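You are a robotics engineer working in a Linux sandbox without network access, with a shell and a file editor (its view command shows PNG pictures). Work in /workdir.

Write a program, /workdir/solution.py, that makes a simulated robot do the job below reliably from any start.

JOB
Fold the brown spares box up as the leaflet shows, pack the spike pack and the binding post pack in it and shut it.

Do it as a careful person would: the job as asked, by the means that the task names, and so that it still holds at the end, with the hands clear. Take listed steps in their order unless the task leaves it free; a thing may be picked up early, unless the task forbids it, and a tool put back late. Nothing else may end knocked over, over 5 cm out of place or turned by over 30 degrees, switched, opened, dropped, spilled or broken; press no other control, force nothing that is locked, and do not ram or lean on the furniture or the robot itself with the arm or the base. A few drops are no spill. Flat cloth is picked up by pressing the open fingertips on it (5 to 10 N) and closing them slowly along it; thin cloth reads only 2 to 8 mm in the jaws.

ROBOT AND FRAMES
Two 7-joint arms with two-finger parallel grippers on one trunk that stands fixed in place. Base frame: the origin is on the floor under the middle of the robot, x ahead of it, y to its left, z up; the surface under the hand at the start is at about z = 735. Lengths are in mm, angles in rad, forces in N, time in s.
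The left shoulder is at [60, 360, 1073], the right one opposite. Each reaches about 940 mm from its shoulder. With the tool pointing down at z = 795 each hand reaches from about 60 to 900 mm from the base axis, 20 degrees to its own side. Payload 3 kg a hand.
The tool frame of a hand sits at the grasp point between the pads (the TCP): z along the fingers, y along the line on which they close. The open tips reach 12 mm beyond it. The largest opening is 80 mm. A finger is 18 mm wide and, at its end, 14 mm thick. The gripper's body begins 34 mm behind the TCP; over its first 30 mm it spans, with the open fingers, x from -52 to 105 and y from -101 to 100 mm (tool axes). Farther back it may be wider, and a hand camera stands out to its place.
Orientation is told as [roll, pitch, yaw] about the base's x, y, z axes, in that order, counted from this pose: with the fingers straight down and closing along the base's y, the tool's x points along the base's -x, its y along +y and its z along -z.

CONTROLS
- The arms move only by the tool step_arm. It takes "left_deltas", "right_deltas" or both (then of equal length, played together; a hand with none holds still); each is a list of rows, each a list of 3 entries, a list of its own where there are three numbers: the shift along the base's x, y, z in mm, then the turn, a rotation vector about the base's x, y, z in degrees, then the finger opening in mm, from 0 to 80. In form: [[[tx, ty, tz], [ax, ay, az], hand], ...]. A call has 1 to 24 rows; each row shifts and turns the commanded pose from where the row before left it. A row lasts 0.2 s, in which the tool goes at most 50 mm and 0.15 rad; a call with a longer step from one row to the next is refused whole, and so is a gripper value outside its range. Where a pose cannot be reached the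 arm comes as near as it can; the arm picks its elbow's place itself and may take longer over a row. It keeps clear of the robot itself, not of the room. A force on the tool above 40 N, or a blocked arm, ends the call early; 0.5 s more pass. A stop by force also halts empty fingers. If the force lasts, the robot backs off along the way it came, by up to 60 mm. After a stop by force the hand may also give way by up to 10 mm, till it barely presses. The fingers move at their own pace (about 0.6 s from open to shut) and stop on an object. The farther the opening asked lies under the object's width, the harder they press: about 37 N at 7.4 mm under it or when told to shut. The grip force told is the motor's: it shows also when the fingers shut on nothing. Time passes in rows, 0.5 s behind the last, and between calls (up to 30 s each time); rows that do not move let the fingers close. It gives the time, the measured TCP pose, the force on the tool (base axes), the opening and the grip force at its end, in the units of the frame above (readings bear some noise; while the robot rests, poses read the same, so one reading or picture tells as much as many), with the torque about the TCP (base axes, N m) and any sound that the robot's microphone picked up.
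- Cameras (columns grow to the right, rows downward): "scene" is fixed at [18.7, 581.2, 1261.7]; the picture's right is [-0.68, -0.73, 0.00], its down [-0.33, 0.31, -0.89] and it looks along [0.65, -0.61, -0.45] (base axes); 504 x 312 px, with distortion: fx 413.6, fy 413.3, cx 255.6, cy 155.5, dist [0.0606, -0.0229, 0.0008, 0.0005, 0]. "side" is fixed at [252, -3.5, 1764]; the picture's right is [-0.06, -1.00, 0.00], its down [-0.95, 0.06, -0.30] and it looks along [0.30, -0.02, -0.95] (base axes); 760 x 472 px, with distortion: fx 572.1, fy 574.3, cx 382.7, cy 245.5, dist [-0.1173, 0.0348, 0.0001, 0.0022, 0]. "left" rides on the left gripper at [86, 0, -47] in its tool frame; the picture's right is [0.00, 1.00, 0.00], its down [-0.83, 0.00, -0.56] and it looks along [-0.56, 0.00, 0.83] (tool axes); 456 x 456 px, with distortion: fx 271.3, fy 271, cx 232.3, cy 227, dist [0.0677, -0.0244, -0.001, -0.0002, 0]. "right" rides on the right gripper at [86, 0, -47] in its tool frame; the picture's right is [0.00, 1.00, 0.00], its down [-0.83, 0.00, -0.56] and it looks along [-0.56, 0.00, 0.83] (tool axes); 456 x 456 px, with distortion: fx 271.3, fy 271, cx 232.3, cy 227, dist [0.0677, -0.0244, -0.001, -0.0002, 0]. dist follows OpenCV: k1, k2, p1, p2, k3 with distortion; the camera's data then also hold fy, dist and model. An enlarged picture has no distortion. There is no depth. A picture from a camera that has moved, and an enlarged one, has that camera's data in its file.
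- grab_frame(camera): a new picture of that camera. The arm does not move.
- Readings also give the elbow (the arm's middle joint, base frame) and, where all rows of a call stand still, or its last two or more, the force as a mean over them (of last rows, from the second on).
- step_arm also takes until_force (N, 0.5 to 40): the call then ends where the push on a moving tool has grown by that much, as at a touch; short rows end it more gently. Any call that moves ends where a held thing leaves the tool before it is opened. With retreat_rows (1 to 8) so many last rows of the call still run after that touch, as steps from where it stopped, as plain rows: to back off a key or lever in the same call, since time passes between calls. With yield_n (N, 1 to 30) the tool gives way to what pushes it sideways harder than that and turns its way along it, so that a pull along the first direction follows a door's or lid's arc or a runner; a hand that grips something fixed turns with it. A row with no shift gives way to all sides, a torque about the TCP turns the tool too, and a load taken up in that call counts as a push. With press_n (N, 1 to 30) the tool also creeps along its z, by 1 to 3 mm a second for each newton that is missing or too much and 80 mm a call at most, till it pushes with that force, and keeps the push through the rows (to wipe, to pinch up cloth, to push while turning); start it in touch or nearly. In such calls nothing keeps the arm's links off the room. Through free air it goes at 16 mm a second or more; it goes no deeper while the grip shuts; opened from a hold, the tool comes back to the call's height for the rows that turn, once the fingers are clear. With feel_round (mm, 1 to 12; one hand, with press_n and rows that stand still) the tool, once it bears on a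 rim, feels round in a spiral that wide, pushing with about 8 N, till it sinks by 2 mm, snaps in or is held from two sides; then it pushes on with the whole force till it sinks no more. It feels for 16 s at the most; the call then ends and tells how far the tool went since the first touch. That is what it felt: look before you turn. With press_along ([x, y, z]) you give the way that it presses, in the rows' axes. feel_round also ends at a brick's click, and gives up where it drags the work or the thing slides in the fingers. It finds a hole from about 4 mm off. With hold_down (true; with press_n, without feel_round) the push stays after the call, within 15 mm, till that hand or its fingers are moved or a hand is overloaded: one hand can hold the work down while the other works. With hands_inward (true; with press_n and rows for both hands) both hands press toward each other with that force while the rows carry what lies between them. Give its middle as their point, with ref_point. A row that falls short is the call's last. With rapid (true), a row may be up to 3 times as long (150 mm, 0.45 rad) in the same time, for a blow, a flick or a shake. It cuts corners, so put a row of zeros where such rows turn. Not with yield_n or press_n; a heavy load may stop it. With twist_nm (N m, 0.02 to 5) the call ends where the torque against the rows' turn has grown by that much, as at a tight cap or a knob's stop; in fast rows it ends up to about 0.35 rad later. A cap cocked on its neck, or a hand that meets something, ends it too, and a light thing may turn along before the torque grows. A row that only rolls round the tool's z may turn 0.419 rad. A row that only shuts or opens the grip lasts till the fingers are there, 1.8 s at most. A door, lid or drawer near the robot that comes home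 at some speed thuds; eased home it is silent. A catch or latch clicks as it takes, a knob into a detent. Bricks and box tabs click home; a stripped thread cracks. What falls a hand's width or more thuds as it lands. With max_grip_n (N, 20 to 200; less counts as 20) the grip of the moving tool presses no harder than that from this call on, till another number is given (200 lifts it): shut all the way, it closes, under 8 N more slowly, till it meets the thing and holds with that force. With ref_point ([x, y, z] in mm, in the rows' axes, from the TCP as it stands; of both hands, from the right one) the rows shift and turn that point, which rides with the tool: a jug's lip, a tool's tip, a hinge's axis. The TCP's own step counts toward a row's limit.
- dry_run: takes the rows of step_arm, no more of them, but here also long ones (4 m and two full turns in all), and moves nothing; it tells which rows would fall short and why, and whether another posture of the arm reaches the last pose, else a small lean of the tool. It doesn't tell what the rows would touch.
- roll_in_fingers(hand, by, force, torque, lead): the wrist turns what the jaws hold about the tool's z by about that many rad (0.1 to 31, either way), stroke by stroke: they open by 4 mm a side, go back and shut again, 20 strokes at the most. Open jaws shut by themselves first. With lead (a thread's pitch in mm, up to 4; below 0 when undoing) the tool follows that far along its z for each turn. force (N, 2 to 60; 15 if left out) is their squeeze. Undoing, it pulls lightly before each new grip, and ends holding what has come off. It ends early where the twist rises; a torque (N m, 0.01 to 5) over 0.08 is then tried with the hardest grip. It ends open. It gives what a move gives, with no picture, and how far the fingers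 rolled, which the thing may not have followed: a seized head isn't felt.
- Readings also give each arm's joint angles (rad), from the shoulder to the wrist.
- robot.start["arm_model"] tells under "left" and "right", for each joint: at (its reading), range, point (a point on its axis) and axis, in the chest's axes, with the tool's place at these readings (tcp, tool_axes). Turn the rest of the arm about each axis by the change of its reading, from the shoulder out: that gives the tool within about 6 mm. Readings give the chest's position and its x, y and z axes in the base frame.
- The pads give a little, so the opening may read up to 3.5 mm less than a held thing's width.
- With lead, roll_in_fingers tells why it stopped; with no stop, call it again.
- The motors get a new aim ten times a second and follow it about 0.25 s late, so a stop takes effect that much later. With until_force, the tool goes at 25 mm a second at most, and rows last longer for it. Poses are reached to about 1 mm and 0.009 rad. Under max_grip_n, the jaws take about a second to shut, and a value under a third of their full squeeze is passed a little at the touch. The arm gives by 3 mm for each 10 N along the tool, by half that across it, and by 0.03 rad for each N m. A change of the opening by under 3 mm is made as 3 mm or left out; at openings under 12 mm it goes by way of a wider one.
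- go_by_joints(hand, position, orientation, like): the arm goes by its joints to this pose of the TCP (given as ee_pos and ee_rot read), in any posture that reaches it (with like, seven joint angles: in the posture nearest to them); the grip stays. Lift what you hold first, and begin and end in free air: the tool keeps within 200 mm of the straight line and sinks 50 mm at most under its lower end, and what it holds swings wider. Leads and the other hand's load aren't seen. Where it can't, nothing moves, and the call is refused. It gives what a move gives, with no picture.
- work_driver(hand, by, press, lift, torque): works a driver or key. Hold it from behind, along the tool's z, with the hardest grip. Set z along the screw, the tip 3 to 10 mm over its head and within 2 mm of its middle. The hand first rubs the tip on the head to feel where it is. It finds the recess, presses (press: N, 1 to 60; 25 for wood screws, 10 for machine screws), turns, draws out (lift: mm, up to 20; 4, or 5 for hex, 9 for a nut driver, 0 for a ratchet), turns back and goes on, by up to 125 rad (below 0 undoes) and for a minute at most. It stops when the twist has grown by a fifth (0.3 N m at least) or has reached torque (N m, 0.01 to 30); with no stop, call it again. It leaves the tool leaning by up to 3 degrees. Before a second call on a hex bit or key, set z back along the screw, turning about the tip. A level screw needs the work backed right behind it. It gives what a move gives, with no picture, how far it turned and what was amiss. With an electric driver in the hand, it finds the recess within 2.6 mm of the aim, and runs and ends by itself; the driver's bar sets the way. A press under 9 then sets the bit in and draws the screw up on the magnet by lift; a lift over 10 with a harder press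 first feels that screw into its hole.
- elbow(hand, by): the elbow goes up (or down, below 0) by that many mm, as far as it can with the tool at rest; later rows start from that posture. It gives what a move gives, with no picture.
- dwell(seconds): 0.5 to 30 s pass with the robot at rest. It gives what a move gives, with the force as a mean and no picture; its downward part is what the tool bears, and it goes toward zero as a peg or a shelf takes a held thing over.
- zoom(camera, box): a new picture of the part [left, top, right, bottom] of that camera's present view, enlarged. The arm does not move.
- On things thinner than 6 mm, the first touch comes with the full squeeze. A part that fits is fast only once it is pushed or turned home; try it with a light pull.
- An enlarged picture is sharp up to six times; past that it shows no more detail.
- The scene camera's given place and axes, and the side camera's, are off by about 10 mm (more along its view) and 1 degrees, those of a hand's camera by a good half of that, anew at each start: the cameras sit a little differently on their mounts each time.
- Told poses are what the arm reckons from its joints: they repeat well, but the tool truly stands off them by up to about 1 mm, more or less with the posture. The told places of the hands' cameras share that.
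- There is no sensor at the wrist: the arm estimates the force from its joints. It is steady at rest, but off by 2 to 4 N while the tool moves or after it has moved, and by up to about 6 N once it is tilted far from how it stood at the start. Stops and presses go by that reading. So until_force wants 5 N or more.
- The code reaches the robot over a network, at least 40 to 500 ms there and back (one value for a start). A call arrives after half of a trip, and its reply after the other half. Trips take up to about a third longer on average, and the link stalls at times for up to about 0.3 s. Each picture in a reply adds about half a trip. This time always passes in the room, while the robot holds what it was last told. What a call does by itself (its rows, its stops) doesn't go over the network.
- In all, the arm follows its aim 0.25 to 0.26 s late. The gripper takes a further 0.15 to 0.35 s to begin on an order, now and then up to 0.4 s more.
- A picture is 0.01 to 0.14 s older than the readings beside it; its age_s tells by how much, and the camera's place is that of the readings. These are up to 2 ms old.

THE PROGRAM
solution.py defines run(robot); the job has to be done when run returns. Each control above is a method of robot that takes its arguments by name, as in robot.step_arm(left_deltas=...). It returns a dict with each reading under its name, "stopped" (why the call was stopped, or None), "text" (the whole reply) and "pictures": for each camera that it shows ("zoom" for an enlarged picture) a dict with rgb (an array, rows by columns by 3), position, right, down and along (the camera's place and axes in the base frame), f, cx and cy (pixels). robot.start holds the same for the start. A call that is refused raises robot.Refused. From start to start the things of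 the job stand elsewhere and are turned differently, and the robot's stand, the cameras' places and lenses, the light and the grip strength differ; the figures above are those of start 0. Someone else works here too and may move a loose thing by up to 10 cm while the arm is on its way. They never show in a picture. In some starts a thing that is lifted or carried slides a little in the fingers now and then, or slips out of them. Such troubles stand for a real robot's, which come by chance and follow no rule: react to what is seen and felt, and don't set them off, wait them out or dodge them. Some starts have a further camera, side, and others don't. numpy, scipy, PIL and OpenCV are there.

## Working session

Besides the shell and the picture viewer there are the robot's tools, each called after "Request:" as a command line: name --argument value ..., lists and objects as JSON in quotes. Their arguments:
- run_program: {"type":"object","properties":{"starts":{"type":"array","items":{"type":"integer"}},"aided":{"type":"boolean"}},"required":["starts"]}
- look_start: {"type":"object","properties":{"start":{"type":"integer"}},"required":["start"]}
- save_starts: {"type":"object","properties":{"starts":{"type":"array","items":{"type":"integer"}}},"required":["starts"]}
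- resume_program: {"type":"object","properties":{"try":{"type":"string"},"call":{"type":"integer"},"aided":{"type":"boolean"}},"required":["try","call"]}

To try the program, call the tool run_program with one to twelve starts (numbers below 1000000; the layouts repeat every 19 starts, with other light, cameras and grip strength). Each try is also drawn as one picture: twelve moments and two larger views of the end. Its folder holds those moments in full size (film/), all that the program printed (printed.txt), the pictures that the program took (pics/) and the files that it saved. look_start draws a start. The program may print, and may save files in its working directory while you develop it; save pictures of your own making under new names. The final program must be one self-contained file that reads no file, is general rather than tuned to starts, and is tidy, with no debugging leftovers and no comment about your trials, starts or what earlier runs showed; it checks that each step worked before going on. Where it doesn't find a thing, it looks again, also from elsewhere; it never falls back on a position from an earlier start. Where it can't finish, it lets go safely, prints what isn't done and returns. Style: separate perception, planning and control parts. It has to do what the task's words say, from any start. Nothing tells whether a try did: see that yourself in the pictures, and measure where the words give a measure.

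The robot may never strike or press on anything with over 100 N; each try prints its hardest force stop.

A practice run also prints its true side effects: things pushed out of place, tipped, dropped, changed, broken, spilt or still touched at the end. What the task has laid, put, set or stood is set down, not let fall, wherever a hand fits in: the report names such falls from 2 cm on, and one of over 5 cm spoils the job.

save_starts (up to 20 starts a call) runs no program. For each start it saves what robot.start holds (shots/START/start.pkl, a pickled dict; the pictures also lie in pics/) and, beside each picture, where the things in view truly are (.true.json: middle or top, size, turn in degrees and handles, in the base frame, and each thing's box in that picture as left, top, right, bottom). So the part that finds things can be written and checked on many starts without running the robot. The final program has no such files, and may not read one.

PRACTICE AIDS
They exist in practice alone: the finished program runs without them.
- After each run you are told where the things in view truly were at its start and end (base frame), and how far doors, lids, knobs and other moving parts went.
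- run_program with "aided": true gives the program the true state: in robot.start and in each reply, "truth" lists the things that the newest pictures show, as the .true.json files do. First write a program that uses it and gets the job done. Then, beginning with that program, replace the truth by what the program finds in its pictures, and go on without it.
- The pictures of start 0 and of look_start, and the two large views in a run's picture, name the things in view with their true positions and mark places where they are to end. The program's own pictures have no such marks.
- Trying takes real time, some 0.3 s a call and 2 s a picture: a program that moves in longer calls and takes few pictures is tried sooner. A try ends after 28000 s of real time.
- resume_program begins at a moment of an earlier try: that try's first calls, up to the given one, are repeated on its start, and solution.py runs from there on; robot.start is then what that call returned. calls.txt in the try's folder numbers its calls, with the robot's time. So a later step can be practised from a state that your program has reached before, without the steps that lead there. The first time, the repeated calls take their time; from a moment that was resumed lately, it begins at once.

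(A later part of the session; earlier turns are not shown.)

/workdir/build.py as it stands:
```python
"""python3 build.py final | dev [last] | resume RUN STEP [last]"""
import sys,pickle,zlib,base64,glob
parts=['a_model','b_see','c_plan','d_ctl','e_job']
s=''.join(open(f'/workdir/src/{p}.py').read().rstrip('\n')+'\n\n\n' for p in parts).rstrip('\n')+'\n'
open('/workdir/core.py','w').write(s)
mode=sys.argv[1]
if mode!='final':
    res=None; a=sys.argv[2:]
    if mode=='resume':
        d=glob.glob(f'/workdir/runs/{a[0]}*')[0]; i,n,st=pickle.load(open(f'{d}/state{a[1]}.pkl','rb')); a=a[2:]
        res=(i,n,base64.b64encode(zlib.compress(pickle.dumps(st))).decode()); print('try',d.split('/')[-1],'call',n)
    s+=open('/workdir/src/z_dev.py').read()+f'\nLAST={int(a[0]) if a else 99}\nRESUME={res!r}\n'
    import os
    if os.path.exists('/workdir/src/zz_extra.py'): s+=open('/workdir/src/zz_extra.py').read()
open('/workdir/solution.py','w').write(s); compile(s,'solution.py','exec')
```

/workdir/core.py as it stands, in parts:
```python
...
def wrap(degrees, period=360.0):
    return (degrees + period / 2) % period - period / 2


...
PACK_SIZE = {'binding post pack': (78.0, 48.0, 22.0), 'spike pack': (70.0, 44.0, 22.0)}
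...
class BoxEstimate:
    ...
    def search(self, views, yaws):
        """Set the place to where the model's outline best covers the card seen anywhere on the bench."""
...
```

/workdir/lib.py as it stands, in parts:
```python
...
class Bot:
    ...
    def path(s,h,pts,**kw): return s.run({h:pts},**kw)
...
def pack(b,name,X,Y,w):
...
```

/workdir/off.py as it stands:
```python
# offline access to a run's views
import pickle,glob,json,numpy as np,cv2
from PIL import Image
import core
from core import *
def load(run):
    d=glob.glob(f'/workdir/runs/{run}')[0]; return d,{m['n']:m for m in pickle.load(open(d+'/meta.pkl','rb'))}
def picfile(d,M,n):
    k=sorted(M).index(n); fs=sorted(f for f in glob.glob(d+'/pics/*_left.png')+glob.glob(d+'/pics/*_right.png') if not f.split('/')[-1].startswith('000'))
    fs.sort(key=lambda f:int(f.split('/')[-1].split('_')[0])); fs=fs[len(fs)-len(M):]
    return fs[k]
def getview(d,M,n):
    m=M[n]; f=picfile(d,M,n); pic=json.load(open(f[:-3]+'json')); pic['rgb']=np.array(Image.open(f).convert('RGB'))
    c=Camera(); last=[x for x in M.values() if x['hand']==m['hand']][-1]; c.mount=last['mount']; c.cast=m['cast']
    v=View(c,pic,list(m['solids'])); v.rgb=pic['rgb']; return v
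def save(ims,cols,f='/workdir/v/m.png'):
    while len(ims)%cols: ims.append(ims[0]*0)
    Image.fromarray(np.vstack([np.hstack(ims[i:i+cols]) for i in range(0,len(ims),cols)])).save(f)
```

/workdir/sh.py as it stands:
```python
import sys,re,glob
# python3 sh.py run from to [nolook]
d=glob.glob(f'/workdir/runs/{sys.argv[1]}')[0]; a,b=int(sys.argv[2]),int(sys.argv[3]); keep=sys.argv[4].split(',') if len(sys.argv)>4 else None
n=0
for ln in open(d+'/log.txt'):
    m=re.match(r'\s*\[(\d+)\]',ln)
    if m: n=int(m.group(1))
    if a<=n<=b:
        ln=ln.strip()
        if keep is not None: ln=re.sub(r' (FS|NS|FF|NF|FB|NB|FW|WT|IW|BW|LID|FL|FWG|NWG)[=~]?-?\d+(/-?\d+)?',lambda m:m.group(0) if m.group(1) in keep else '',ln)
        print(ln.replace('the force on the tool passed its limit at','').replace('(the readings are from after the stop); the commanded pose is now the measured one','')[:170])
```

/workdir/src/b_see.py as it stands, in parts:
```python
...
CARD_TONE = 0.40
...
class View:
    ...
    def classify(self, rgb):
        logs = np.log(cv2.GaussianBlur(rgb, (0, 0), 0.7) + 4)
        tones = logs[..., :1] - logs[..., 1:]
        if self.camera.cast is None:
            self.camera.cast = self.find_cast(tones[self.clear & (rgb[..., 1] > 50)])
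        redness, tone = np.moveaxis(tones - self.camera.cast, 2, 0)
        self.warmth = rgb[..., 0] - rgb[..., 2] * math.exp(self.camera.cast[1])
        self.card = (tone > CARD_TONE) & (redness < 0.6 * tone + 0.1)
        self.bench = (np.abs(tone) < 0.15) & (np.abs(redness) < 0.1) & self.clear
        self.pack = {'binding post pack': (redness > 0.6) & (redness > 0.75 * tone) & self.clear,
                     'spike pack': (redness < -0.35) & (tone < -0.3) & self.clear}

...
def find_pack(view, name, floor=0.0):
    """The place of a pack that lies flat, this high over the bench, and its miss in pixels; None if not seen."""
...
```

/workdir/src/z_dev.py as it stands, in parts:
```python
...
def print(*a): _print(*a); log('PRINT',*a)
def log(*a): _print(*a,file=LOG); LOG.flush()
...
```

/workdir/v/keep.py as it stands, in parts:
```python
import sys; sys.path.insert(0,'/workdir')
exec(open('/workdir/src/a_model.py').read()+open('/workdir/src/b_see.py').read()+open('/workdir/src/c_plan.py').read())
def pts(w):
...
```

View /workdir/v/m.png

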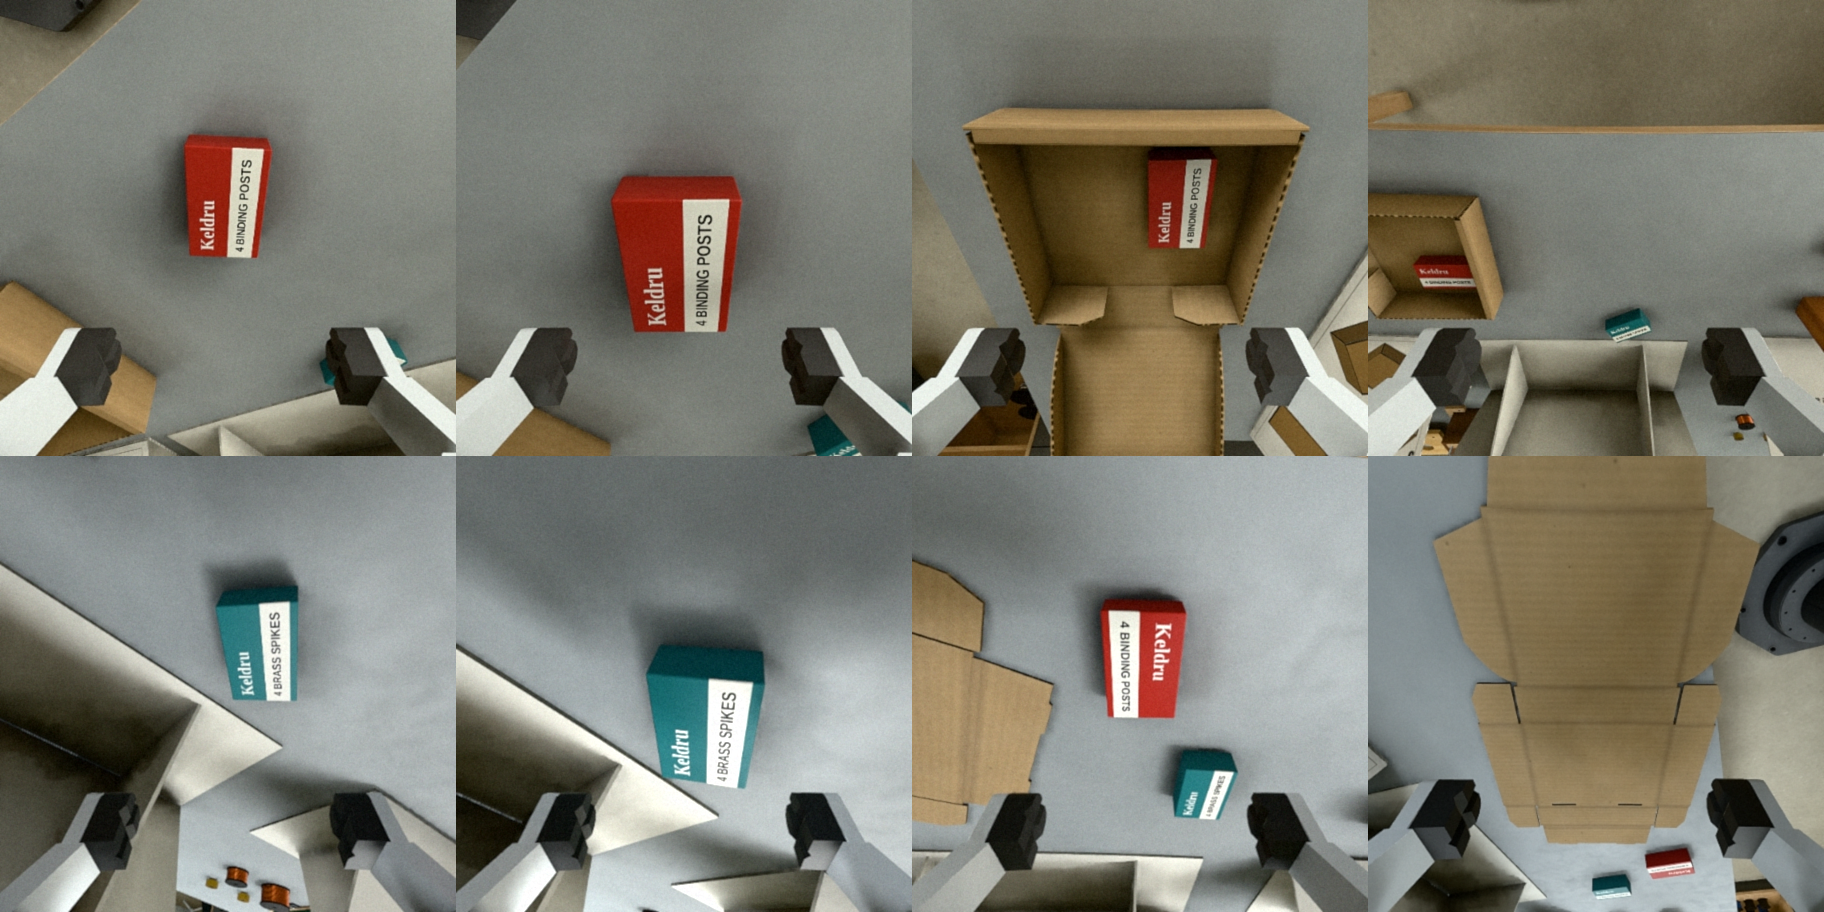

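```bash
cd /workdir && python3 - <<'E'
import re
p='src/b_see.py'; s=open(p).read()
s=s.replace("""        self.card = (tone > CARD_TONE) & (redness < 0.6 * tone + 0.1)
""","""        self.card = (tone > CARD_TONE) & (redness < np.minimum(0.6 * tone + 0.1, 1.0))
""")
s=s.replace("""(redness > 0.6) & (redness > 0.75 * tone) & self.clear,""","""(redness > np.clip(0.7 * tone, 0.45, 1.1)) & self.clear,""")
s=s.replace("""(redness < -0.35) & (tone < -0.3) & self.clear}""","""(redness < -0.3) & (tone < 0.3 + redness / 2) & self.clear}""")
open(p,'w').write(s)
E
python3 build.py dev >/dev/null && cat > /tmp/p1.py <<'E'
import sys; sys.path.insert(0,'/workdir')
from off import *
ims=[]
for run,ns in (('064_start0',(360,371,374,378)),('064_start1',(2,14,30,28))):
    d,M=load(run)
    for n in ns:
        v=getview(d,M,n); im=v.rgb.copy()//2
        im[v.pack['spike pack']]=(0,255,255); im[v.pack['binding post pack']]=(255,0,0); im[v.card]=im[v.card]+np.array([60,60,0],np.uint8)
        ims.append(cv2.resize(im,None,fx=.75,fy=.75))
        for k in PACK_SIZE:
            t=M[n]['packs'].get(k); r=find_pack(v,k,3 if t and t[2]>748 else 0)
            if r: print(run,n,k[:5],np.round(r[0]),'%.1f'%r[1],t and (t[:2],wrap(t[3],180)))
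save(ims,4)
E
python3 /tmp/p1.py
```

```text
064_start0 360 bindi [526. 225. -35.] 1.5 ((526.0, 225.0), -35.0)
064_start0 371 bindi [624. -36.  90.] 2.5 ((624.0, -37.0), -90.0)
064_start0 374 bindi [631. -45.  -3.] 6.4 ((624.0, -37.0), -90.0)
064_start0 374 spike [753. 239. -41.] 2.8 ((758.0, 241.0), -59.0)
064_start0 378 bindi [619. -35. -79.] 5.6 ((624.0, -37.0), -90.0)
064_start0 378 spike [758. 241. -60.] 4.4 ((758.0, 241.0), -59.0)
064_start1 2 bindi [632. 112.   2.] 2.3 ((633.0, 112.0), 3.0)
064_start1 2 spike [845. 125.  39.] 1.5 ((844.0, 124.0), 45.0)
064_start1 14 spike [843. 124.  44.] 1.9 ((844.0, 124.0), 45.0)
064_start1 30 bindi [632. 113.   3.] 1.6 ((633.0, 112.0), 3.0)
064_start1 30 spike [759. 178.   1.] 1.6 ((759.0, 177.0), 0.0)
064_start1 28 bindi [633. 115.  -2.] 2.7 ((633.0, 112.0), 3.0)
064_start1 28 spike [761. 169.  48.] 2.9 ((759.0, 177.0), 0.0)
```

View /workdir/v/m.png

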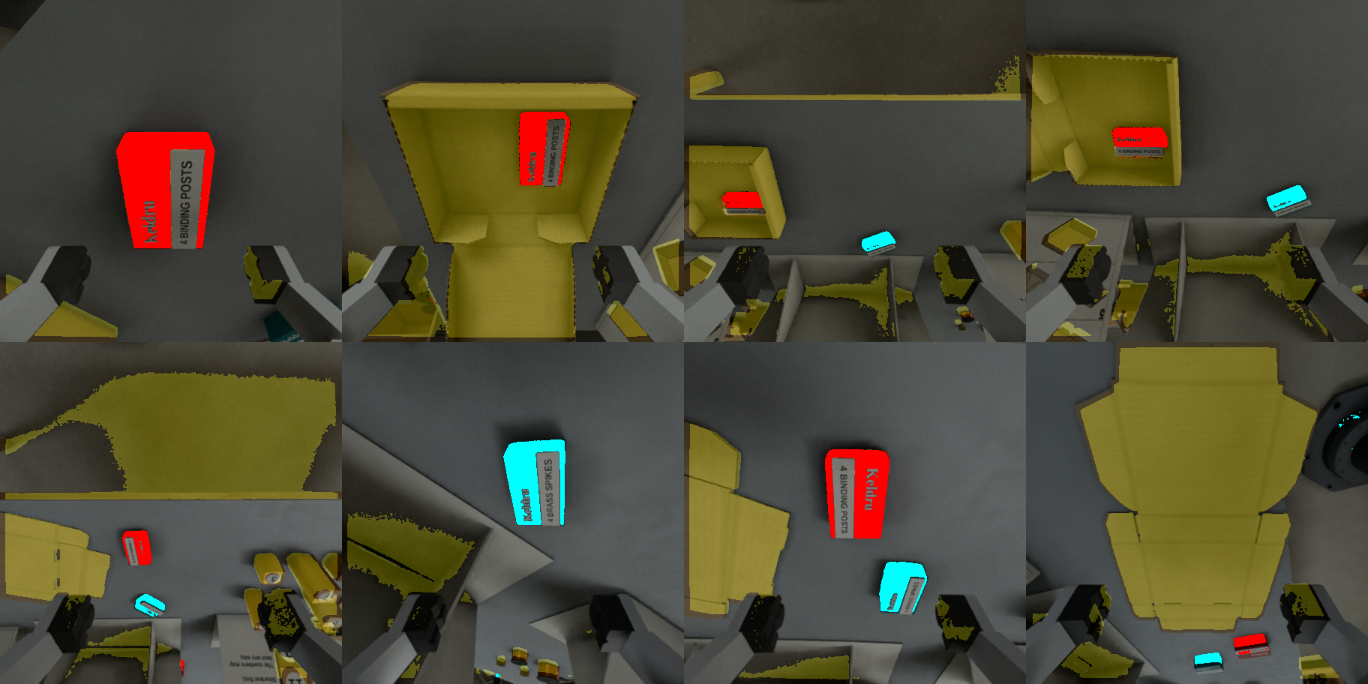

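```bash
cd /workdir && for s in 0 1 4 6; do echo "--- start $s"; grep -n "====" runs/064_start$s/log.txt | cut -c1-80 | sed -n 5,6p; done; python3 - <<'E'
import re,subprocess
for s in (0,6):
    t=open(f'/workdir/runs/064_start{s}/log.txt').read()
    a=int(re.search(r'==== 4 .* call (\d+)',t).group(1))
    print(subprocess.run(['python3','sh.py',f'064_start{s}',str(a+14),str(a+50),'FS,NS,FW,WT,IW'],capture_output=True,text=True).stdout)
E
```

```text
--- start 0
171:==== 4 roll the front wall over and lock its tabs call 162
224:==== 5 crease the flap call 212
--- start 1
184:==== 4 roll the front wall over and lock its tabs call 165
--- start 4
178:==== 4 roll the front wall over and lock its tabs call 163
--- start 6
159:==== 4 roll the front wall over and lock its tabs call 146
[176] 327s L(-0,161,1.8) F2,1,19 w66 g0 | FS=86 NS=90 | box 590 -79 1.4
[177] 329s L(-0,162,1.8) F0,13,22 w62 g11 | FS=86 NS=90 | box 590 -79 1.4
[178] 332s L(-0,159,17.4) F3,14,17 w58 g12 | FS=86 NS=90 WT=14 IW=18 | box 590 -80 1.3
[179] 334s L(-2,162,10.1) F1,-1,1 w58 g0 | FS=86 NS=90 IW=2 | box 590 -80 1.2
[180] 335s L(-2,161,12.0) F1,-0,-0 w80 g0 | FS=86 NS=90 IW=2 | box 590 -80 1.2
[181] 337s L(-2,169,21.9) F1,-1,-0 w70 g0 | FS=86 NS=90 IW=2 | box 590 -80 1.2
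[182] 339s L(-1,158,3.3) F2,1,1 w70 g1 | FS=86 NS=90 IW=2 | box 590 -80 1.2
[183] 344s L(1,107,90.2) F-0,1,-1 w70 g1 | FS=86 NS=90 FW=45 WT=14 IW=12 | box 592 -82 -0.3
[184] 348s L(17,39,86.3) F0,3,2 w70 g1 | FS=86 NS=89 FW=90 WT=13 IW=11 | box 595 -84 -1.8
[185] 350s L(18,19,65.8) F-0,0,6 w70 g0 | FS=86 NS=89 FW=90 WT=57 IW=16 | box 595 -84 -1.8
[186] 357s L(18,19,65.7) F-0,0,5 w70 g0 R(-92,-40,27.6) F2,-3,11 w3 g24 | FS=86 NS=89 FW=90 WT=58 IW=16 | box 595 -84 -1.7
[187] 360s L(18,111,74.9) F1,-2,-0 w70 g0 | FS=86 NS=89 FW=51 WT=32 IW=6 | box 593 -82 -0.4
[188] 361s L(16,191,124.8) F2,-1,-0 w50 g0 | FS=86 NS=89 FW=51 WT=32 IW=6 | box 592 -81 -0.2
[189] LOOK l at 594 -80 -0.2 err 1.1 1.0 -0.0 q 1.00 FS89/86 NS92/89 FW51/51 WT31/32 IW6/6
[190] 363s L(25,188,71.7) F1,-2,0 w50 g0 | FS=86 NS=89 FW=51 WT=32 IW=6 | box 592 -81 -0.2
[191] 368s L(26,86,60.7) F2,3,4 w50 g0 | FS=87 NS=89 FW=91 WT=69 IW=14 | box 592 -81 -0.1
[192] 369s L(26,84,53.8) F1,2,6 w50 g0 | FS=88 NS=89 FW=91 WT=80 IW=14 | box 592 -81 -0.1
[193] 371s L(25,73,46.8) F2,1,4 w33 g3 | FS=90 NS=90 FW=89 WT=94 IW=14 | box 592 -81 -0.1
[194] 373s L(26,73,40.9) F0,-0,8 w32 g0 | FS=90 NS=90 FW=90 WT=98 IW=20 | box 592 -81 -0.1
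[195] 374s L(26,72,37.8) F1,-0,8 w38 g0 | FS=90 NS=90 FW=90 WT=98 IW=21 | box 592 -81 -0.1
[196] 375s L(26,70,28.7) F2,-2,6 w38 g0 | FS=90 NS=90 FW=90 WT=98 IW=32 | box 592 -81 -0.1
[197] 377s L(26,71,20.2) F1,-3,5 w35 g0 | FS=90 NS=90 FW=90 WT=98 IW=44 | box 592 -81 0.1
[198] 379s L(26,74,15.1) F0,-4,2 w30 g2 | FS=90 NS=90 FW=90 WT=97 IW=55 | box 592 -81 0.2
[199] 380s L(27,76,14.2) F-1,-2,1 w24 g9 | FS=90 NS=90 FW=89 WT=96 IW=63 | box 591 -79 0.7
[200] 381s L(26,78,14.7) F-1,-4,1 w21 g19 | FS=90 NS=90 FW=89 WT=90 IW=73 | box 592 -79 0.6
[201] 383s L(26,80,15.1) F-1,-4,2 w18 g21 | FS=90 NS=89 FW=89 WT=81 IW=86 | box 592 -78 0.8
[202] 385s L(26,80,15.1) F-1,-4,1 w18 g19 | FS=90 NS=89 FW=89 WT=79 IW=88 | box 592 -78 0.8
[203] 387s L(26,81,15.6) F2,2,1 w14 g20 | FS=90 NS=89 FW=89 WT=73 IW=99 | box 592 -80 0.1
[204] 388s L(26,82,15.7) F1,-1,1 w12 g21 | FS=90 NS=89 FW=90 WT=70 IW=106 | box 592 -81 0.2
[205] 390s L(26,82,16.0) F0,-4,3 w11 g20 | FS=90 NS=89 FW=90 WT=70 IW=106 | box 592 -80 0.4
[206] 392s L(27,84,15.8) F1,-1,4 w9 g16 | FS=90 NS=89 FW=90 WT=71 IW=109 | box 592 -80 0.4
[207] 393s L(26,84,15.4) F2,0,4 w9 g20 | FS=90 NS=89 FW=90 WT=74 IW=106 | box 592 -80 0.2
[208] 395s L(26,84,15.3) F-2,1,12 w9 g20 | FS=90 NS=89 FW=90 WT=74 IW=106 | box 592 -80 0.2
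[209] 396s L(26,84,15.2) F-5,3,19 w9 g21 | FS=90 NS=89 FW=90 WT=75 IW=105 | box 592 -80 0.2
[210] 398s L(26,84,14.8) F-7,5,22 w9 g20 | FS=90 NS=89 FW=90 WT=79 IW=101 | box 592 -80 0.1
[211] 400s L(27,84,14.3) F-7,5,27 w9 g20 | FS=90 NS=89 FW=90 WT=79 IW=101 | box 592 -80 0.1
!! heard: click, click
[212] 401s L(27,84,11.4) F-6,6,28 w9 g20 | FS=90 NS=89 FW=90 WT=79 IW=101 | box 592 -80 0.1
[212] end of step at 594 -80 -0.2 err 1.2 -0.0 -0.3 q  FS89/90 NS92/89
==== 5 crease the flap call 212

[160] 306s L(2,160,1.7) F-0,2,20 w67 g2 | FS=85 NS=90 | box 586 -135 0.6
[161] 308s L(2,161,1.6) F-1,12,20 w64 g12 | FS=85 NS=90 | box 586 -135 0.6
[162] 311s L(2,158,17.5) F2,15,16 w60 g10 | FS=85 NS=90 WT=15 IW=18 | box 586 -136 0.6
[163] 313s L(2,163,10.1) F1,8,2 w59 g4 | FS=85 NS=90 WT=6 IW=9 | box 586 -136 0.5
[164] 314s L(1,160,12.5) F1,1,1 w80 g0 | FS=85 NS=90 IW=4 | box 586 -136 0.5
[165] 316s L(-1,167,21.7) F-1,-0,1 w70 g0 | FS=85 NS=90 IW=4 | box 586 -136 0.5
[166] 318s L(2,158,3.3) F2,3,1 w71 g2 | FS=85 NS=90 IW=4 | box 586 -136 0.6
[167] 323s L(4,106,90.3) F-1,2,2 w71 g1 | FS=85 NS=90 FW=45 WT=15 IW=12 | box 588 -138 -0.7
[168] 327s L(21,35,86.6) F0,3,2 w71 g2 | FS=85 NS=90 FW=90 WT=17 IW=12 | box 588 -138 -0.7
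[169] 330s L(21,15,64.5) F1,1,6 w70 g0 | FS=86 NS=90 FW=91 WT=60 IW=16 | box 589 -139 -1.0
[170] 336s L(21,15,64.1) F1,1,5 w70 g1 R(-92,-44,27.7) F-2,-3,12 w3 g21 | FS=86 NS=90 FW=91 WT=61 IW=15 | box 589 -139 -1.0
[171] 339s L(19,109,75.1) F1,-1,1 w70 g0 | FS=86 NS=90 FW=51 WT=33 IW=6 | box 588 -138 -0.7
[172] 340s L(19,189,124.7) F-0,-1,1 w50 g0 | FS=86 NS=90 FW=50 WT=32 IW=5 | box 588 -137 -0.3
[173] LOOK l at 590 -136 -0.3 err 2.1 0.8 -0.0 q 1.00 FS88/86 NS92/90 FW51/50 WT31/32 IW6/5
[174] 342s L(27,187,72.0) F-0,-1,1 w50 g0 | FS=86 NS=90 FW=50 WT=32 IW=5 | box 588 -137 -0.2
[175] 347s L(27,85,60.1) F2,4,4 w49 g0 | FS=87 NS=90 FW=91 WT=69 IW=13 | box 587 -136 -0.1
[176] 348s L(27,83,54.0) F0,3,6 w50 g0 | FS=88 NS=90 FW=91 WT=79 IW=14 | box 587 -136 -0.1
[177] 350s L(27,73,46.5) F0,2,6 w32 g0 | FS=90 NS=90 FW=90 WT=93 IW=13 | box 587 -136 -0.1
[178] 351s L(28,72,40.0) F-0,0,8 w32 g0 | FS=90 NS=90 FW=90 WT=98 IW=20 | box 587 -136 -0.1
[179] 353s L(28,71,37.7) F1,0,6 w37 g0 | FS=90 NS=90 FW=90 WT=98 IW=20 | box 587 -136 -0.1
[180] 354s L(27,70,28.4) F1,-1,6 w37 g1 | FS=90 NS=90 FW=90 WT=98 IW=32 | box 587 -136 -0.1
[181] 356s L(27,71,20.2) F0,-2,6 w35 g0 | FS=90 NS=90 FW=90 WT=98 IW=44 | box 587 -136 -0.1
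[182] 357s L(28,74,16.5) F-1,-1,6 w29 g1 | FS=90 NS=90 FW=90 WT=98 IW=53 | box 587 -136 0.1
[183] 358s L(28,77,15.4) F-1,-2,4 w24 g8 | FS=90 NS=90 FW=90 WT=97 IW=62 | box 586 -136 0.3
[184] 360s L(28,78,15.7) F-1,-3,4 w23 g18 | FS=90 NS=90 FW=89 WT=95 IW=65 | box 586 -135 0.7
[185] 361s L(28,77,15.6) F-2,-7,3 w23 g18 | FS=90 NS=90 FW=89 WT=94 IW=66 | box 586 -134 0.7
[186] 363s L(28,77,15.6) F-2,-6,4 w22 g18 | FS=90 NS=90 FW=89 WT=94 IW=67 | box 586 -134 0.8
[187] 364s L(28,78,16.0) F-3,1,5 w19 g16 | FS=90 NS=90 FW=89 WT=87 IW=77 | box 587 -134 0.6
[188] 366s L(28,80,16.3) F-0,-4,4 w17 g19 | FS=90 NS=90 FW=89 WT=80 IW=88 | box 587 -134 0.6
[189] 368s L(28,80,16.4) F-0,-5,5 w16 g19 | FS=90 NS=90 FW=89 WT=79 IW=89 | box 587 -134 0.6
[190] 369s L(28,80,16.9) F-3,-4,8 w17 g19 | FS=90 NS=90 FW=89 WT=78 IW=90 | box 587 -134 0.6
[191] 371s L(28,80,17.3) F-3,-3,7 w17 g18 | FS=90 NS=90 FW=90 WT=74 IW=94 | box 587 -134 0.6
PRINT locking the front wall: the inner wall did not close up to the front wall
[192] 373s L(28,80,17.7) F-0,-1,2 w41 g0 | FS=90 NS=90 FW=88 WT=74 IW=79 | box 587 -134 0.6
[193] 375s L(29,82,88.7) F1,-1,1 w41 g0 | FS=89 NS=90 FW=52 WT=57 IW=54 | box 586 -134 0.7
[194] 377s R(-92,-44,27.0) F-2,0,-1 w27 g0 | FS=89 NS=90 FW=52 WT=57 IW=54 | box 586 -134 0.7
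[195] 378s R(-93,-45,90.3) F-3,-1,-1 w27 g0 | FS=89 NS=90 FW=52 WT=57 IW=54 | box 586 -134 0.7
[196] 379s L(29,82,111.0) F1,-1,0 w41 g0 | FS=89 NS=90 FW=52 WT=57 IW=54 | box 586 -134 0.7
```

```bash
cd /workdir && python3 sh.py 064_start0 213 356 WT,IW,BW,LID,FL,FWG,NWG | cut -c1-135 | sed -e 's/ | box / |/' | head -150
```

```text
[213] 404s R(-92,-40,27.0) F1,-1,0 w27 g0 | WT=80 IW=101 |592 -80 0.1
[214] 405s R(-94,-41,90.6) F-1,-1,-0 w27 g0 | WT=80 IW=101 |592 -80 0.0
[215] 406s R(-94,-41,110.5) F-1,-0,-0 w27 g0 | WT=80 IW=101 |592 -80 0.0
[216] 408s R(1,-224,190.0) F-1,1,0 w80 g0 | WT=80 IW=101 |592 -81 0.1
[217] LOOK r at 593 -79 0.1 err 0.4 1.4 0.0 q 1.00
[218] 410s L(28,84,10.3) F1,-9,23 w9 g21 | WT=80 IW=100 |591 -64 -0.4
[219] 411s R(2,-218,190.2) F-1,1,-0 w80 g0 | WT=80 IW=100 |591 -63 -0.4
[220] LOOK r at 592 -62 -0.4 err 0.4 1.8 -0.0 q 1.00
[221] 414s R(2,-320,99.7) F0,1,0 w57 g0 | WT=81 IW=100 |591 -63 -0.5
[222] LOOK r at 589 -62 -0.2 err -1.7 0.7 0.3 q 0.92
[223] 416s R(-1,-320,9.0) F-0,1,0 w57 g0 | WT=81 IW=100 |591 -62 -0.4
[224] 418s R(-0,-315,2.6) F1,-4,4 w57 g0 | WT=81 IW=100 |591 -62 -0.5
[225] 420s R(-0,-315,2.4) F1,-3,22 w57 g1 | WT=81 IW=99 |591 -62 -0.5
[226] 421s R(-0,-316,2.3) F1,-15,22 w53 g12 | WT=81 IW=99 |591 -62 -0.5
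[227] 425s R(-0,-313,15.0) F2,-11,17 w50 g10 | WT=81 IW=99 FL=31 |591 -59 -0.6
[228] 427s R(0,-315,10.2) F1,1,2 w55 g0 | WT=81 IW=99 FL=12 |591 -59 -0.6
[229] 428s R(1,-316,12.1) F1,1,1 w71 g0 | WT=81 IW=99 FL=12 |591 -59 -0.6
[230] 429s R(-0,-324,71.1) F-1,-0,2 w57 g0 | WT=81 IW=99 FL=12 |591 -59 -0.6
[231] LOOK r at 590 -58 -0.4 err -1.6 0.8 0.3 q 0.93 FL12/12
[232] 431s R(0,-325,17.7) F-0,1,0 w50 g0 | WT=81 IW=99 FL=12 |591 -59 -0.6
[233] 436s R(-0,-284,37.2) F-2,-4,1 w51 g2 | WT=82 IW=99 FL=80 |591 -58 -0.6
[234] 438s R(-0,-272,36.9) F-2,-3,1 w51 g2 | WT=82 IW=99 FL=97 |591 -58 -0.6
[235] 439s R(-0,-272,36.8) F-2,-3,1 w51 g1 | WT=82 IW=99 FL=97 |592 -58 -0.7
[236] 447s L(28,84,9.5) F1,0,22 w9 g20 R(-0,-272,36.7) F-2,-3,1 w51 g1 | WT=82 IW=99 FL=97 |592 -58 -0.7
[237] 450s R(-1,-317,71.7) F-2,-0,0 w50 g0 | WT=82 IW=99 FL=56 |592 -58 -0.7
[238] 451s R(-1,-317,109.3) F0,-0,-0 w50 g0 | WT=82 IW=99 FL=56 |592 -58 -0.7
[239] 453s R(1,-321,130.1) F-2,-3,-0 w57 g0 | WT=82 IW=99 FL=56 |592 -58 -0.7
[240] LOOK r at 591 -55 -0.5 err -0.6 2.6 0.1 q 0.99 FL55/56
[240] end of step at 591 -55 -0.5 err -0.6 2.6 0.1 q  FL55/56
==== 6 crease the wings call 240
[241] 456s R(1,-278,120.5) F0,-1,-1 w57 g0 | WT=82 IW=99 FL=56 |592 -58 -0.7
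[242] 459s L(27,84,9.6) F2,-2,1 w33 g0 | WT=81 IW=98 FL=56 |591 -58 -0.6
[243] 461s L(24,85,90.0) F1,-1,-0 w33 g0 | WT=81 IW=98 FL=56 |591 -58 -0.6
[244] 464s L(-0,-132,103.0) F1,-1,-1 w80 g0 | WT=81 IW=98 FL=56 |591 -58 -0.6
[245] LOOK l at 591 -57 -0.6 err 0.0 1.1 -0.0 q 0.95 FL58/56
[246] 466s L(1,-133,11.9) F1,-2,1 w80 g0 | WT=81 IW=98 FL=56 |591 -58 -0.6
[247] 468s L(-1,-132,3.5) F-1,0,18 w80 g0 | WT=81 IW=98 FL=56 |591 -58 -0.6
[248] 469s L(-1,-132,3.5) F-2,2,21 w80 g0 | WT=81 IW=98 FL=56 |591 -58 -0.6
[249] 470s L(-1,-132,3.4) F-3,2,23 w80 g0 | WT=81 IW=98 FL=56 |591 -58 -0.6
[250] 472s R(-110,-242,100.7) F-0,0,-1 w57 g0 | WT=81 IW=98 FL=56 |591 -58 -0.6
[251] LOOK r at 593 -57 -0.8 err 1.5 1.2 -0.2 q 0.94 FL54/56
[252] 473s R(-106,-241,8.5) F-0,0,-1 w57 g0 | WT=81 IW=98 FL=56 |591 -58 -0.6
[253] 475s R(-100,-241,2.7) F-4,-1,4 w58 g2 | WT=81 IW=98 FL=56 |591 -58 -0.6
[254] 477s R(-101,-241,2.5) F0,1,29 w58 g1 | WT=81 IW=98 FL=56 |591 -58 -0.6
[255] 478s R(-102,-241,2.5) F-12,1,30 w54 g11 | WT=81 IW=98 FL=56 |591 -58 -0.6
[256] 482s R(-99,-241,14.4) F-12,-2,22 w51 g11 | WT=81 IW=98 FL=56 NWG=30 |592 -58 -0.3
[257] 483s R(-101,-240,9.2) F-2,1,1 w50 g0 | WT=81 IW=98 FL=56 NWG=11 |592 -58 -0.2
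[258] 484s R(-102,-240,11.6) F-1,1,1 w71 g0 | WT=81 IW=98 FL=56 NWG=11 |592 -58 -0.2
[259] 486s R(-110,-240,70.3) F-1,1,0 w57 g0 | WT=81 IW=98 FL=56 NWG=11 |592 -58 -0.2
[260] LOOK r at 594 -57 -0.6 err 2.1 0.6 -0.4 q 0.86 FL55/56 NWG12/11
[261] 488s R(-113,-243,18.6) F-0,1,0 w49 g0 | WT=81 IW=98 FL=56 NWG=11 |592 -58 -0.2
[262] 493s R(-73,-240,36.7) F-4,-2,2 w50 g2 | WT=81 IW=98 FL=56 NWG=76 |592 -58 0.4
[263] 496s R(-41,-240,25.2) F-2,-2,5 w49 g0 | WT=81 IW=98 FL=56 NWG=135 |592 -58 0.4
[264] 498s R(-33,-240,11.5) F-1,0,5 w49 g1 | WT=81 IW=98 FL=56 NWG=165 |592 -58 0.4
[265] 507s L(-0,-132,3.4) F4,-2,20 w80 g0 R(-33,-240,11.0) F-1,-0,4 w49 g1 | WT=81 IW=98 FL=56 NWG=166 |592 -58 0.4
[266] 511s R(-106,-238,71.7) F-2,-1,0 w49 g0 | WT=81 IW=98 FL=56 NWG=94 |592 -58 0.4
[267] 512s R(-107,-239,109.7) F-2,-0,0 w49 g0 | WT=81 IW=98 FL=56 NWG=94 |592 -58 0.4
[268] 513s R(-3,-309,150.5) F-2,1,-1 w80 g0 | WT=81 IW=98 FL=56 NWG=94 |592 -58 0.4
[269] LOOK r at 591 -56 0.6 err -0.2 2.0 0.2 q 1.00 FL55/56 NWG94/94
[270] 515s R(1,-277,119.8) F-1,0,2 w80 g0 | WT=81 IW=98 FL=56 NWG=94 |592 -58 0.4
[271] 516s R(109,-240,99.7) F-1,0,1 w60 g0 | WT=81 IW=98 FL=56 NWG=94 |592 -58 0.4
[272] LOOK r at 590 -56 0.8 err -1.7 1.8 0.4 q 0.96 FL54/56 NWG94/94
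[273] 518s R(107,-241,9.3) F-1,0,2 w57 g0 | WT=81 IW=98 FL=56 NWG=94 |592 -58 0.4
[274] 520s R(102,-240,3.1) F0,1,4 w57 g0 | WT=81 IW=98 FL=56 NWG=94 |592 -58 0.4
[275] 521s R(102,-239,2.6) F2,2,22 w57 g0 | WT=81 IW=98 FL=56 NWG=94 |592 -58 0.4
[276] 522s R(102,-240,2.6) F10,3,20 w55 g16 | WT=81 IW=98 FL=56 NWG=94 |592 -58 0.4
[277] 526s R(95,-239,14.3) F4,-1,15 w45 g0 | WT=81 IW=98 FL=56 NWG=94 |591 -58 -0.0
[278] 528s R(102,-239,9.1) F-1,1,-1 w50 g0 | WT=81 IW=98 FL=56 NWG=94 |591 -58 -0.0
[279] 529s R(102,-239,10.9) F-2,-0,0 w71 g0 | WT=81 IW=98 FL=56 NWG=94 |591 -58 -0.0
[280] 530s R(111,-240,70.1) F-2,-0,-2 w58 g0 | WT=81 IW=98 FL=56 NWG=94 |591 -58 -0.0
[281] LOOK r at 590 -57 0.4 err -1.7 0.9 0.4 q 0.94 FL54/56 FWG3/0 NWG94/94
[282] 531s R(111,-239,109.5) F-0,0,-0 w58 g0 | WT=81 IW=98 FL=56 NWG=94 |591 -58 -0.0
[283] 532s R(-0,-309,150.3) F-1,-1,1 w80 g0 | WT=81 IW=98 FL=56 NWG=94 |591 -58 -0.0
[284] LOOK r at 591 -57 0.1 err -0.2 1.5 0.2 q 1.00 FL54/56 FWG-1/0 NWG94/94
[285] 533s R(1,-279,119.7) F-1,-1,-1 w80 g0 | WT=81 IW=98 FL=56 NWG=94 |591 -58 -0.0
[286] 535s R(110,-242,100.0) F-0,1,1 w60 g0 | WT=81 IW=98 FL=56 NWG=94 |591 -58 -0.0
[287] LOOK r at 589 -57 0.5 err -2.2 1.1 0.5 q 0.96 FL54/56 FWG2/0 NWG94/94
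[288] 536s R(107,-240,9.0) F-0,1,-0 w57 g0 | WT=81 IW=98 FL=56 NWG=94 |591 -58 -0.0
[289] 538s R(102,-241,3.4) F3,1,2 w57 g0 | WT=81 IW=98 FL=56 NWG=94 |591 -58 -0.0
[290] 539s R(102,-241,2.8) F5,1,18 w57 g0 | WT=81 IW=98 FL=56 NWG=94 |591 -58 -0.0
[291] 541s R(102,-241,2.7) F13,3,19 w55 g18 | WT=81 IW=98 FL=56 NWG=94 |591 -58 -0.0
[292] 544s R(95,-241,14.8) F9,-2,16 w46 g0 | WT=81 IW=98 FL=56 NWG=94 |591 -58 -0.3
[293] 545s R(101,-241,9.0) F0,-1,-1 w50 g0 | WT=81 IW=98 FL=56 NWG=94 |591 -58 -0.3
[294] 547s R(101,-241,11.1) F-0,-1,-1 w72 g0 | WT=81 IW=98 FL=56 NWG=94 |591 -58 -0.3
[295] 548s R(109,-240,70.5) F-1,-0,0 w58 g0 | WT=81 IW=98 FL=56 NWG=94 |591 -58 -0.3
[296] LOOK r at 590 -57 0.0 err -1.5 1.0 0.3 q 0.91 FL54/56 FWG2/0 NWG94/94
[297] 549s R(109,-240,110.3) F-1,1,1 w58 g0 | WT=81 IW=98 FL=56 NWG=94 |591 -58 -0.3
[298] 551s R(-0,-310,148.9) F-0,2,0 w80 g0 | WT=81 IW=98 FL=56 NWG=94 |591 -58 -0.3
[299] LOOK r at 591 -57 -0.2 err -0.2 1.6 0.1 q 1.00 FL54/56 FWG-0/0 NWG94/94
[300] 552s R(0,-278,119.6) F-1,-1,-1 w80 g0 | WT=81 IW=98 FL=56 NWG=94 |591 -58 -0.3
[301] 554s R(109,-242,100.8) F-1,0,-0 w57 g0 | WT=81 IW=98 FL=56 NWG=94 |591 -58 -0.3
[302] LOOK r at 589 -57 0.1 err -1.9 0.9 0.4 q 0.96 FL54/56 FWG2/0 NWG94/94
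[303] 556s R(107,-241,9.1) F-1,-0,2 w57 g0 | WT=81 IW=98 FL=56 NWG=94 |591 -58 -0.3
[304] 558s R(102,-241,3.0) F2,1,5 w57 g0 | WT=81 IW=98 FL=56 NWG=94 |591 -58 -0.3
[305] 559s R(102,-241,2.6) F1,1,24 w57 g0 | WT=81 IW=98 FL=56 NWG=94 |591 -58 -0.3
[306] 561s R(102,-241,2.6) F14,1,21 w55 g14 | WT=81 IW=98 FL=56 NWG=94 |591 -58 -0.3
[307] 564s R(96,-241,14.6) F7,0,14 w46 g0 | WT=81 IW=98 FL=56 NWG=94 |591 -58 -0.6
[308] 566s R(101,-240,8.5) F-1,2,0 w50 g0 | WT=81 IW=98 FL=56 NWG=94 |591 -58 -0.6
[309] 567s R(101,-241,11.0) F-1,1,-0 w71 g0 | WT=81 IW=98 FL=56 NWG=94 |591 -58 -0.6
[310] 568s R(110,-241,70.0) F2,0,0 w57 g0 | WT=81 IW=98 FL=56 NWG=94 |591 -58 -0.6
[311] LOOK r at 590 -57 -0.3 err -1.5 0.8 0.4 q 0.91 FL54/56 FWG2/0 NWG94/94
[312] 569s R(110,-241,109.3) F1,-1,0 w57 g0 | WT=81 IW=98 FL=56 NWG=94 |591 -58 -0.6
[313] 571s R(0,-309,150.1) F-1,1,-1 w80 g0 | WT=81 IW=98 FL=56 NWG=94 |591 -58 -0.6
[314] LOOK r at 591 -56 -0.5 err -0.0 1.8 0.1 q 0.99 FL54/56 FWG0/0 NWG94/94
[315] 572s R(0,-278,120.2) F-2,1,-0 w80 g0 | WT=81 IW=98 FL=56 NWG=94 |591 -58 -0.6
[316] 573s R(109,-240,100.7) F-1,-1,-1 w60 g0 | WT=81 IW=98 FL=56 NWG=94 |591 -58 -0.6
[317] LOOK r at 590 -58 -0.2 err -1.4 0.6 0.4 q 0.96 FL54/56 FWG2/0 NWG94/94
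[318] 575s R(108,-242,8.8) F-0,-0,-2 w57 g0 | WT=81 IW=98 FL=56 NWG=94 |591 -58 -0.6
[319] 577s R(102,-241,3.2) F2,1,2 w57 g0 | WT=81 IW=98 FL=56 NWG=94 |591 -58 -0.6
[320] 578s R(102,-241,2.7) F0,1,20 w57 g0 | WT=81 IW=98 FL=56 NWG=94 |591 -58 -0.6
[321] 580s R(102,-241,2.7) F14,2,19 w55 g15 | WT=81 IW=98 FL=56 NWG=94 |591 -58 -0.6
[322] 583s R(99,-241,16.0) F16,1,14 w51 g10 | WT=81 IW=98 FL=56 FWG=33 NWG=94 |592 -58 -1.0
[323] 584s R(101,-241,8.9) F-1,2,2 w50 g0 | WT=81 IW=98 FL=56 FWG=10 NWG=94 |592 -58 -1.0
[324] 586s R(102,-241,10.6) F-1,1,2 w72 g0 | WT=81 IW=98 FL=56 FWG=10 NWG=94 |592 -58 -1.0
[325] 587s R(110,-241,70.5) F-1,1,-1 w58 g0 | WT=81 IW=98 FL=56 FWG=10 NWG=94 |592 -58 -1.0
[326] LOOK r at 590 -58 -0.7 err -1.7 0.3 0.4 q 0.99 FL55/56 FWG13/10 NWG94/94
[327] 588s R(113,-242,18.0) F1,-1,2 w50 g0 | WT=81 IW=98 FL=56 FWG=10 NWG=94 |592 -58 -1.0
[328] 593s R(71,-242,38.0) F5,-2,-1 w51 g2 | WT=81 IW=98 FL=56 FWG=79 NWG=94 |592 -59 -1.0
[329] 596s R(40,-243,25.5) F2,-1,4 w50 g0 | WT=81 IW=98 FL=56 FWG=136 NWG=94 |592 -59 -1.0
[330] 599s R(32,-243,11.4) F-1,-1,4 w50 g0 | WT=81 IW=98 FL=56 FWG=166 NWG=94 |592 -59 -1.0
[331] 607s L(-0,-133,3.4) F-3,1,22 w80 g0 R(32,-243,11.2) F0,-1,3 w50 g0 | WT=81 IW=98 FL=56 FWG=166 NWG=94 |592 -59 -1.0
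[332] 612s R(104,-243,71.0) F-0,1,-3 w50 g0 | WT=81 IW=98 FL=56 FWG=98 NWG=94 |592 -59 -1.0
[333] 613s R(105,-242,110.0) F-1,1,-0 w50 g0 | WT=81 IW=98 FL=56 FWG=98 NWG=94 |592 -59 -1.0
[334] 615s R(0,-310,149.5) F-1,-0,1 w80 g0 | WT=81 IW=98 FL=56 FWG=98 NWG=94 |592 -59 -0.9
[335] LOOK r at 592 -58 -1.0 err 0.2 0.8 -0.1 q 1.00 FL55/56 FWG98/98 NWG94/94
[335] end of step at 592 -58 -1.0 err 0.2 0.8 -0.1 q  FL55/56 FWG98/98 NWG94/94
==== 7 raise the back wall call 335
[336] 616s L(-0,-133,3.4) F-2,1,22 w80 g0 | WT=81 IW=98 FL=56 FWG=98 NWG=94 |592 -59 -0.9
[337] 618s L(-1,-130,89.5) F1,-0,-1 w80 g0 | WT=81 IW=98 FL=56 FWG=98 NWG=94 |591 -58 -1.0
[338] 618s L(-2,-130,99.6) F1,-1,-1 w80 g0 | WT=81 IW=98 FL=56 FWG=98 NWG=94 |591 -58 -1.0
[339] 621s L(0,80,130.7) F1,0,-0 w40 g0 | WT=81 IW=98 FL=56 FWG=98 NWG=94 |591 -58 -1.0
[340] LOOK l at 591 -57 -0.9 err -0.4 1.0 0.1 q 1.00 FL59/56 FWG98/98 NWG92/94
[341] 622s L(-1,80,66.2) F1,-0,1 w40 g0 | WT=81 IW=98 FL=56 FWG=98 NWG=94 |591 -58 -1.0
[342] 624s L(0,81,56.5) F0,-2,6 w40 g0 | WT=81 IW=98 FL=56 FWG=98 NWG~94 |591 -58 -1.0
[343] 628s R(1,-316,45.1) F1,0,0 w50 g0 | WT=81 IW=98 FL=56 FWG=98 NWG=94 |591 -58 -1.0
[344] 629s R(0,-304,19.3) F-0,1,0 w50 g0 | WT=81 IW=98 FL=56 FWG=98 NWG=94 |591 -58 -0.9
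[345] 633s R(-0,-305,19.6) F0,0,2 w3 g23 | WT=81 IW=98 FL=75 FWG=98 NWG=94 |591 -57 -0.9
[346] 638s R(0,-204,188.2) F-2,-1,0 w3 g23 | WT=81 IW=98 LID=24 FL=54 FWG=98 NWG=94 |592 -57 -0.9
[347] 640s R(-1,-159,209.7) F-1,-1,1 w3 g22 | WT=81 IW=98 LID=26 FL=51 FWG=98 NWG=94 |592 -57 -0.9
[348] 646s L(0,81,56.4) F-0,1,6 w40 g0 R(-0,-159,209.8) F-1,-1,1 w3 g23 | WT=81 IW=98 LID=26 FL=51 FWG=98 NWG=94 |592 -57 -0.9
[349] 649s R(0,-259,143.3) F-1,-1,0 w3 g23 | WT=81 IW=98 LID=14 FL=53 FWG=98 NWG=94 |592 -57 -0.9
[350] 651s R(0,-259,143.4) F-0,-2,0 w40 g0 | WT=81 IW=98 LID=11 FL=53 FWG=98 NWG=94 |592 -57 -0.9
[351] 652s R(-1,-258,202.8) F-1,-0,-1 w40 g0 | WT=81 IW=98 LID=10 FL=53 FWG=98 NWG=94 |592 -57 -0.9
[352] 655s R(0,-368,159.9) F1,1,2 w40 g0 | WT=81 IW=98 BW=18 LID=10 FL=53 FWG~98 NWG~94 |592 -58 -0.9
[353] 657s L(-1,82,56.6) F-0,-1,-1 w64 g0 | WT=82 IW=98 BW=18 LID=10 FL=53 FWG~98 NWG~94 |592 -58 -1.1
[354] 658s L(-2,82,90.7) F1,-1,-2 w64 g0 | WT=82 IW=98 BW~18 LID=10 FL=53 FWG=98 NWG~94 |592 -58 -1.1
[355] 660s L(-3,190,200.2) F1,-1,-1 w80 g0 | WT=82 IW=98 BW=18 LID=10 FL=53 FWG=98 NWG=94 |592 -58 -1.1
[356] LOOK l at 593 -57 -0.7 err 0.5 0.9 0.4 q 0.94 BW22/18 LID9/10 FL90/53 FWG102/98 NWG93/94
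[356] end of step at 593 -57 -0.7 err 0.5 0.9 0.4 q  BW22/18 LID9/10 FL90/53 FWG102/98 NWG93/94
==== 8 pack the two packs call 356
```

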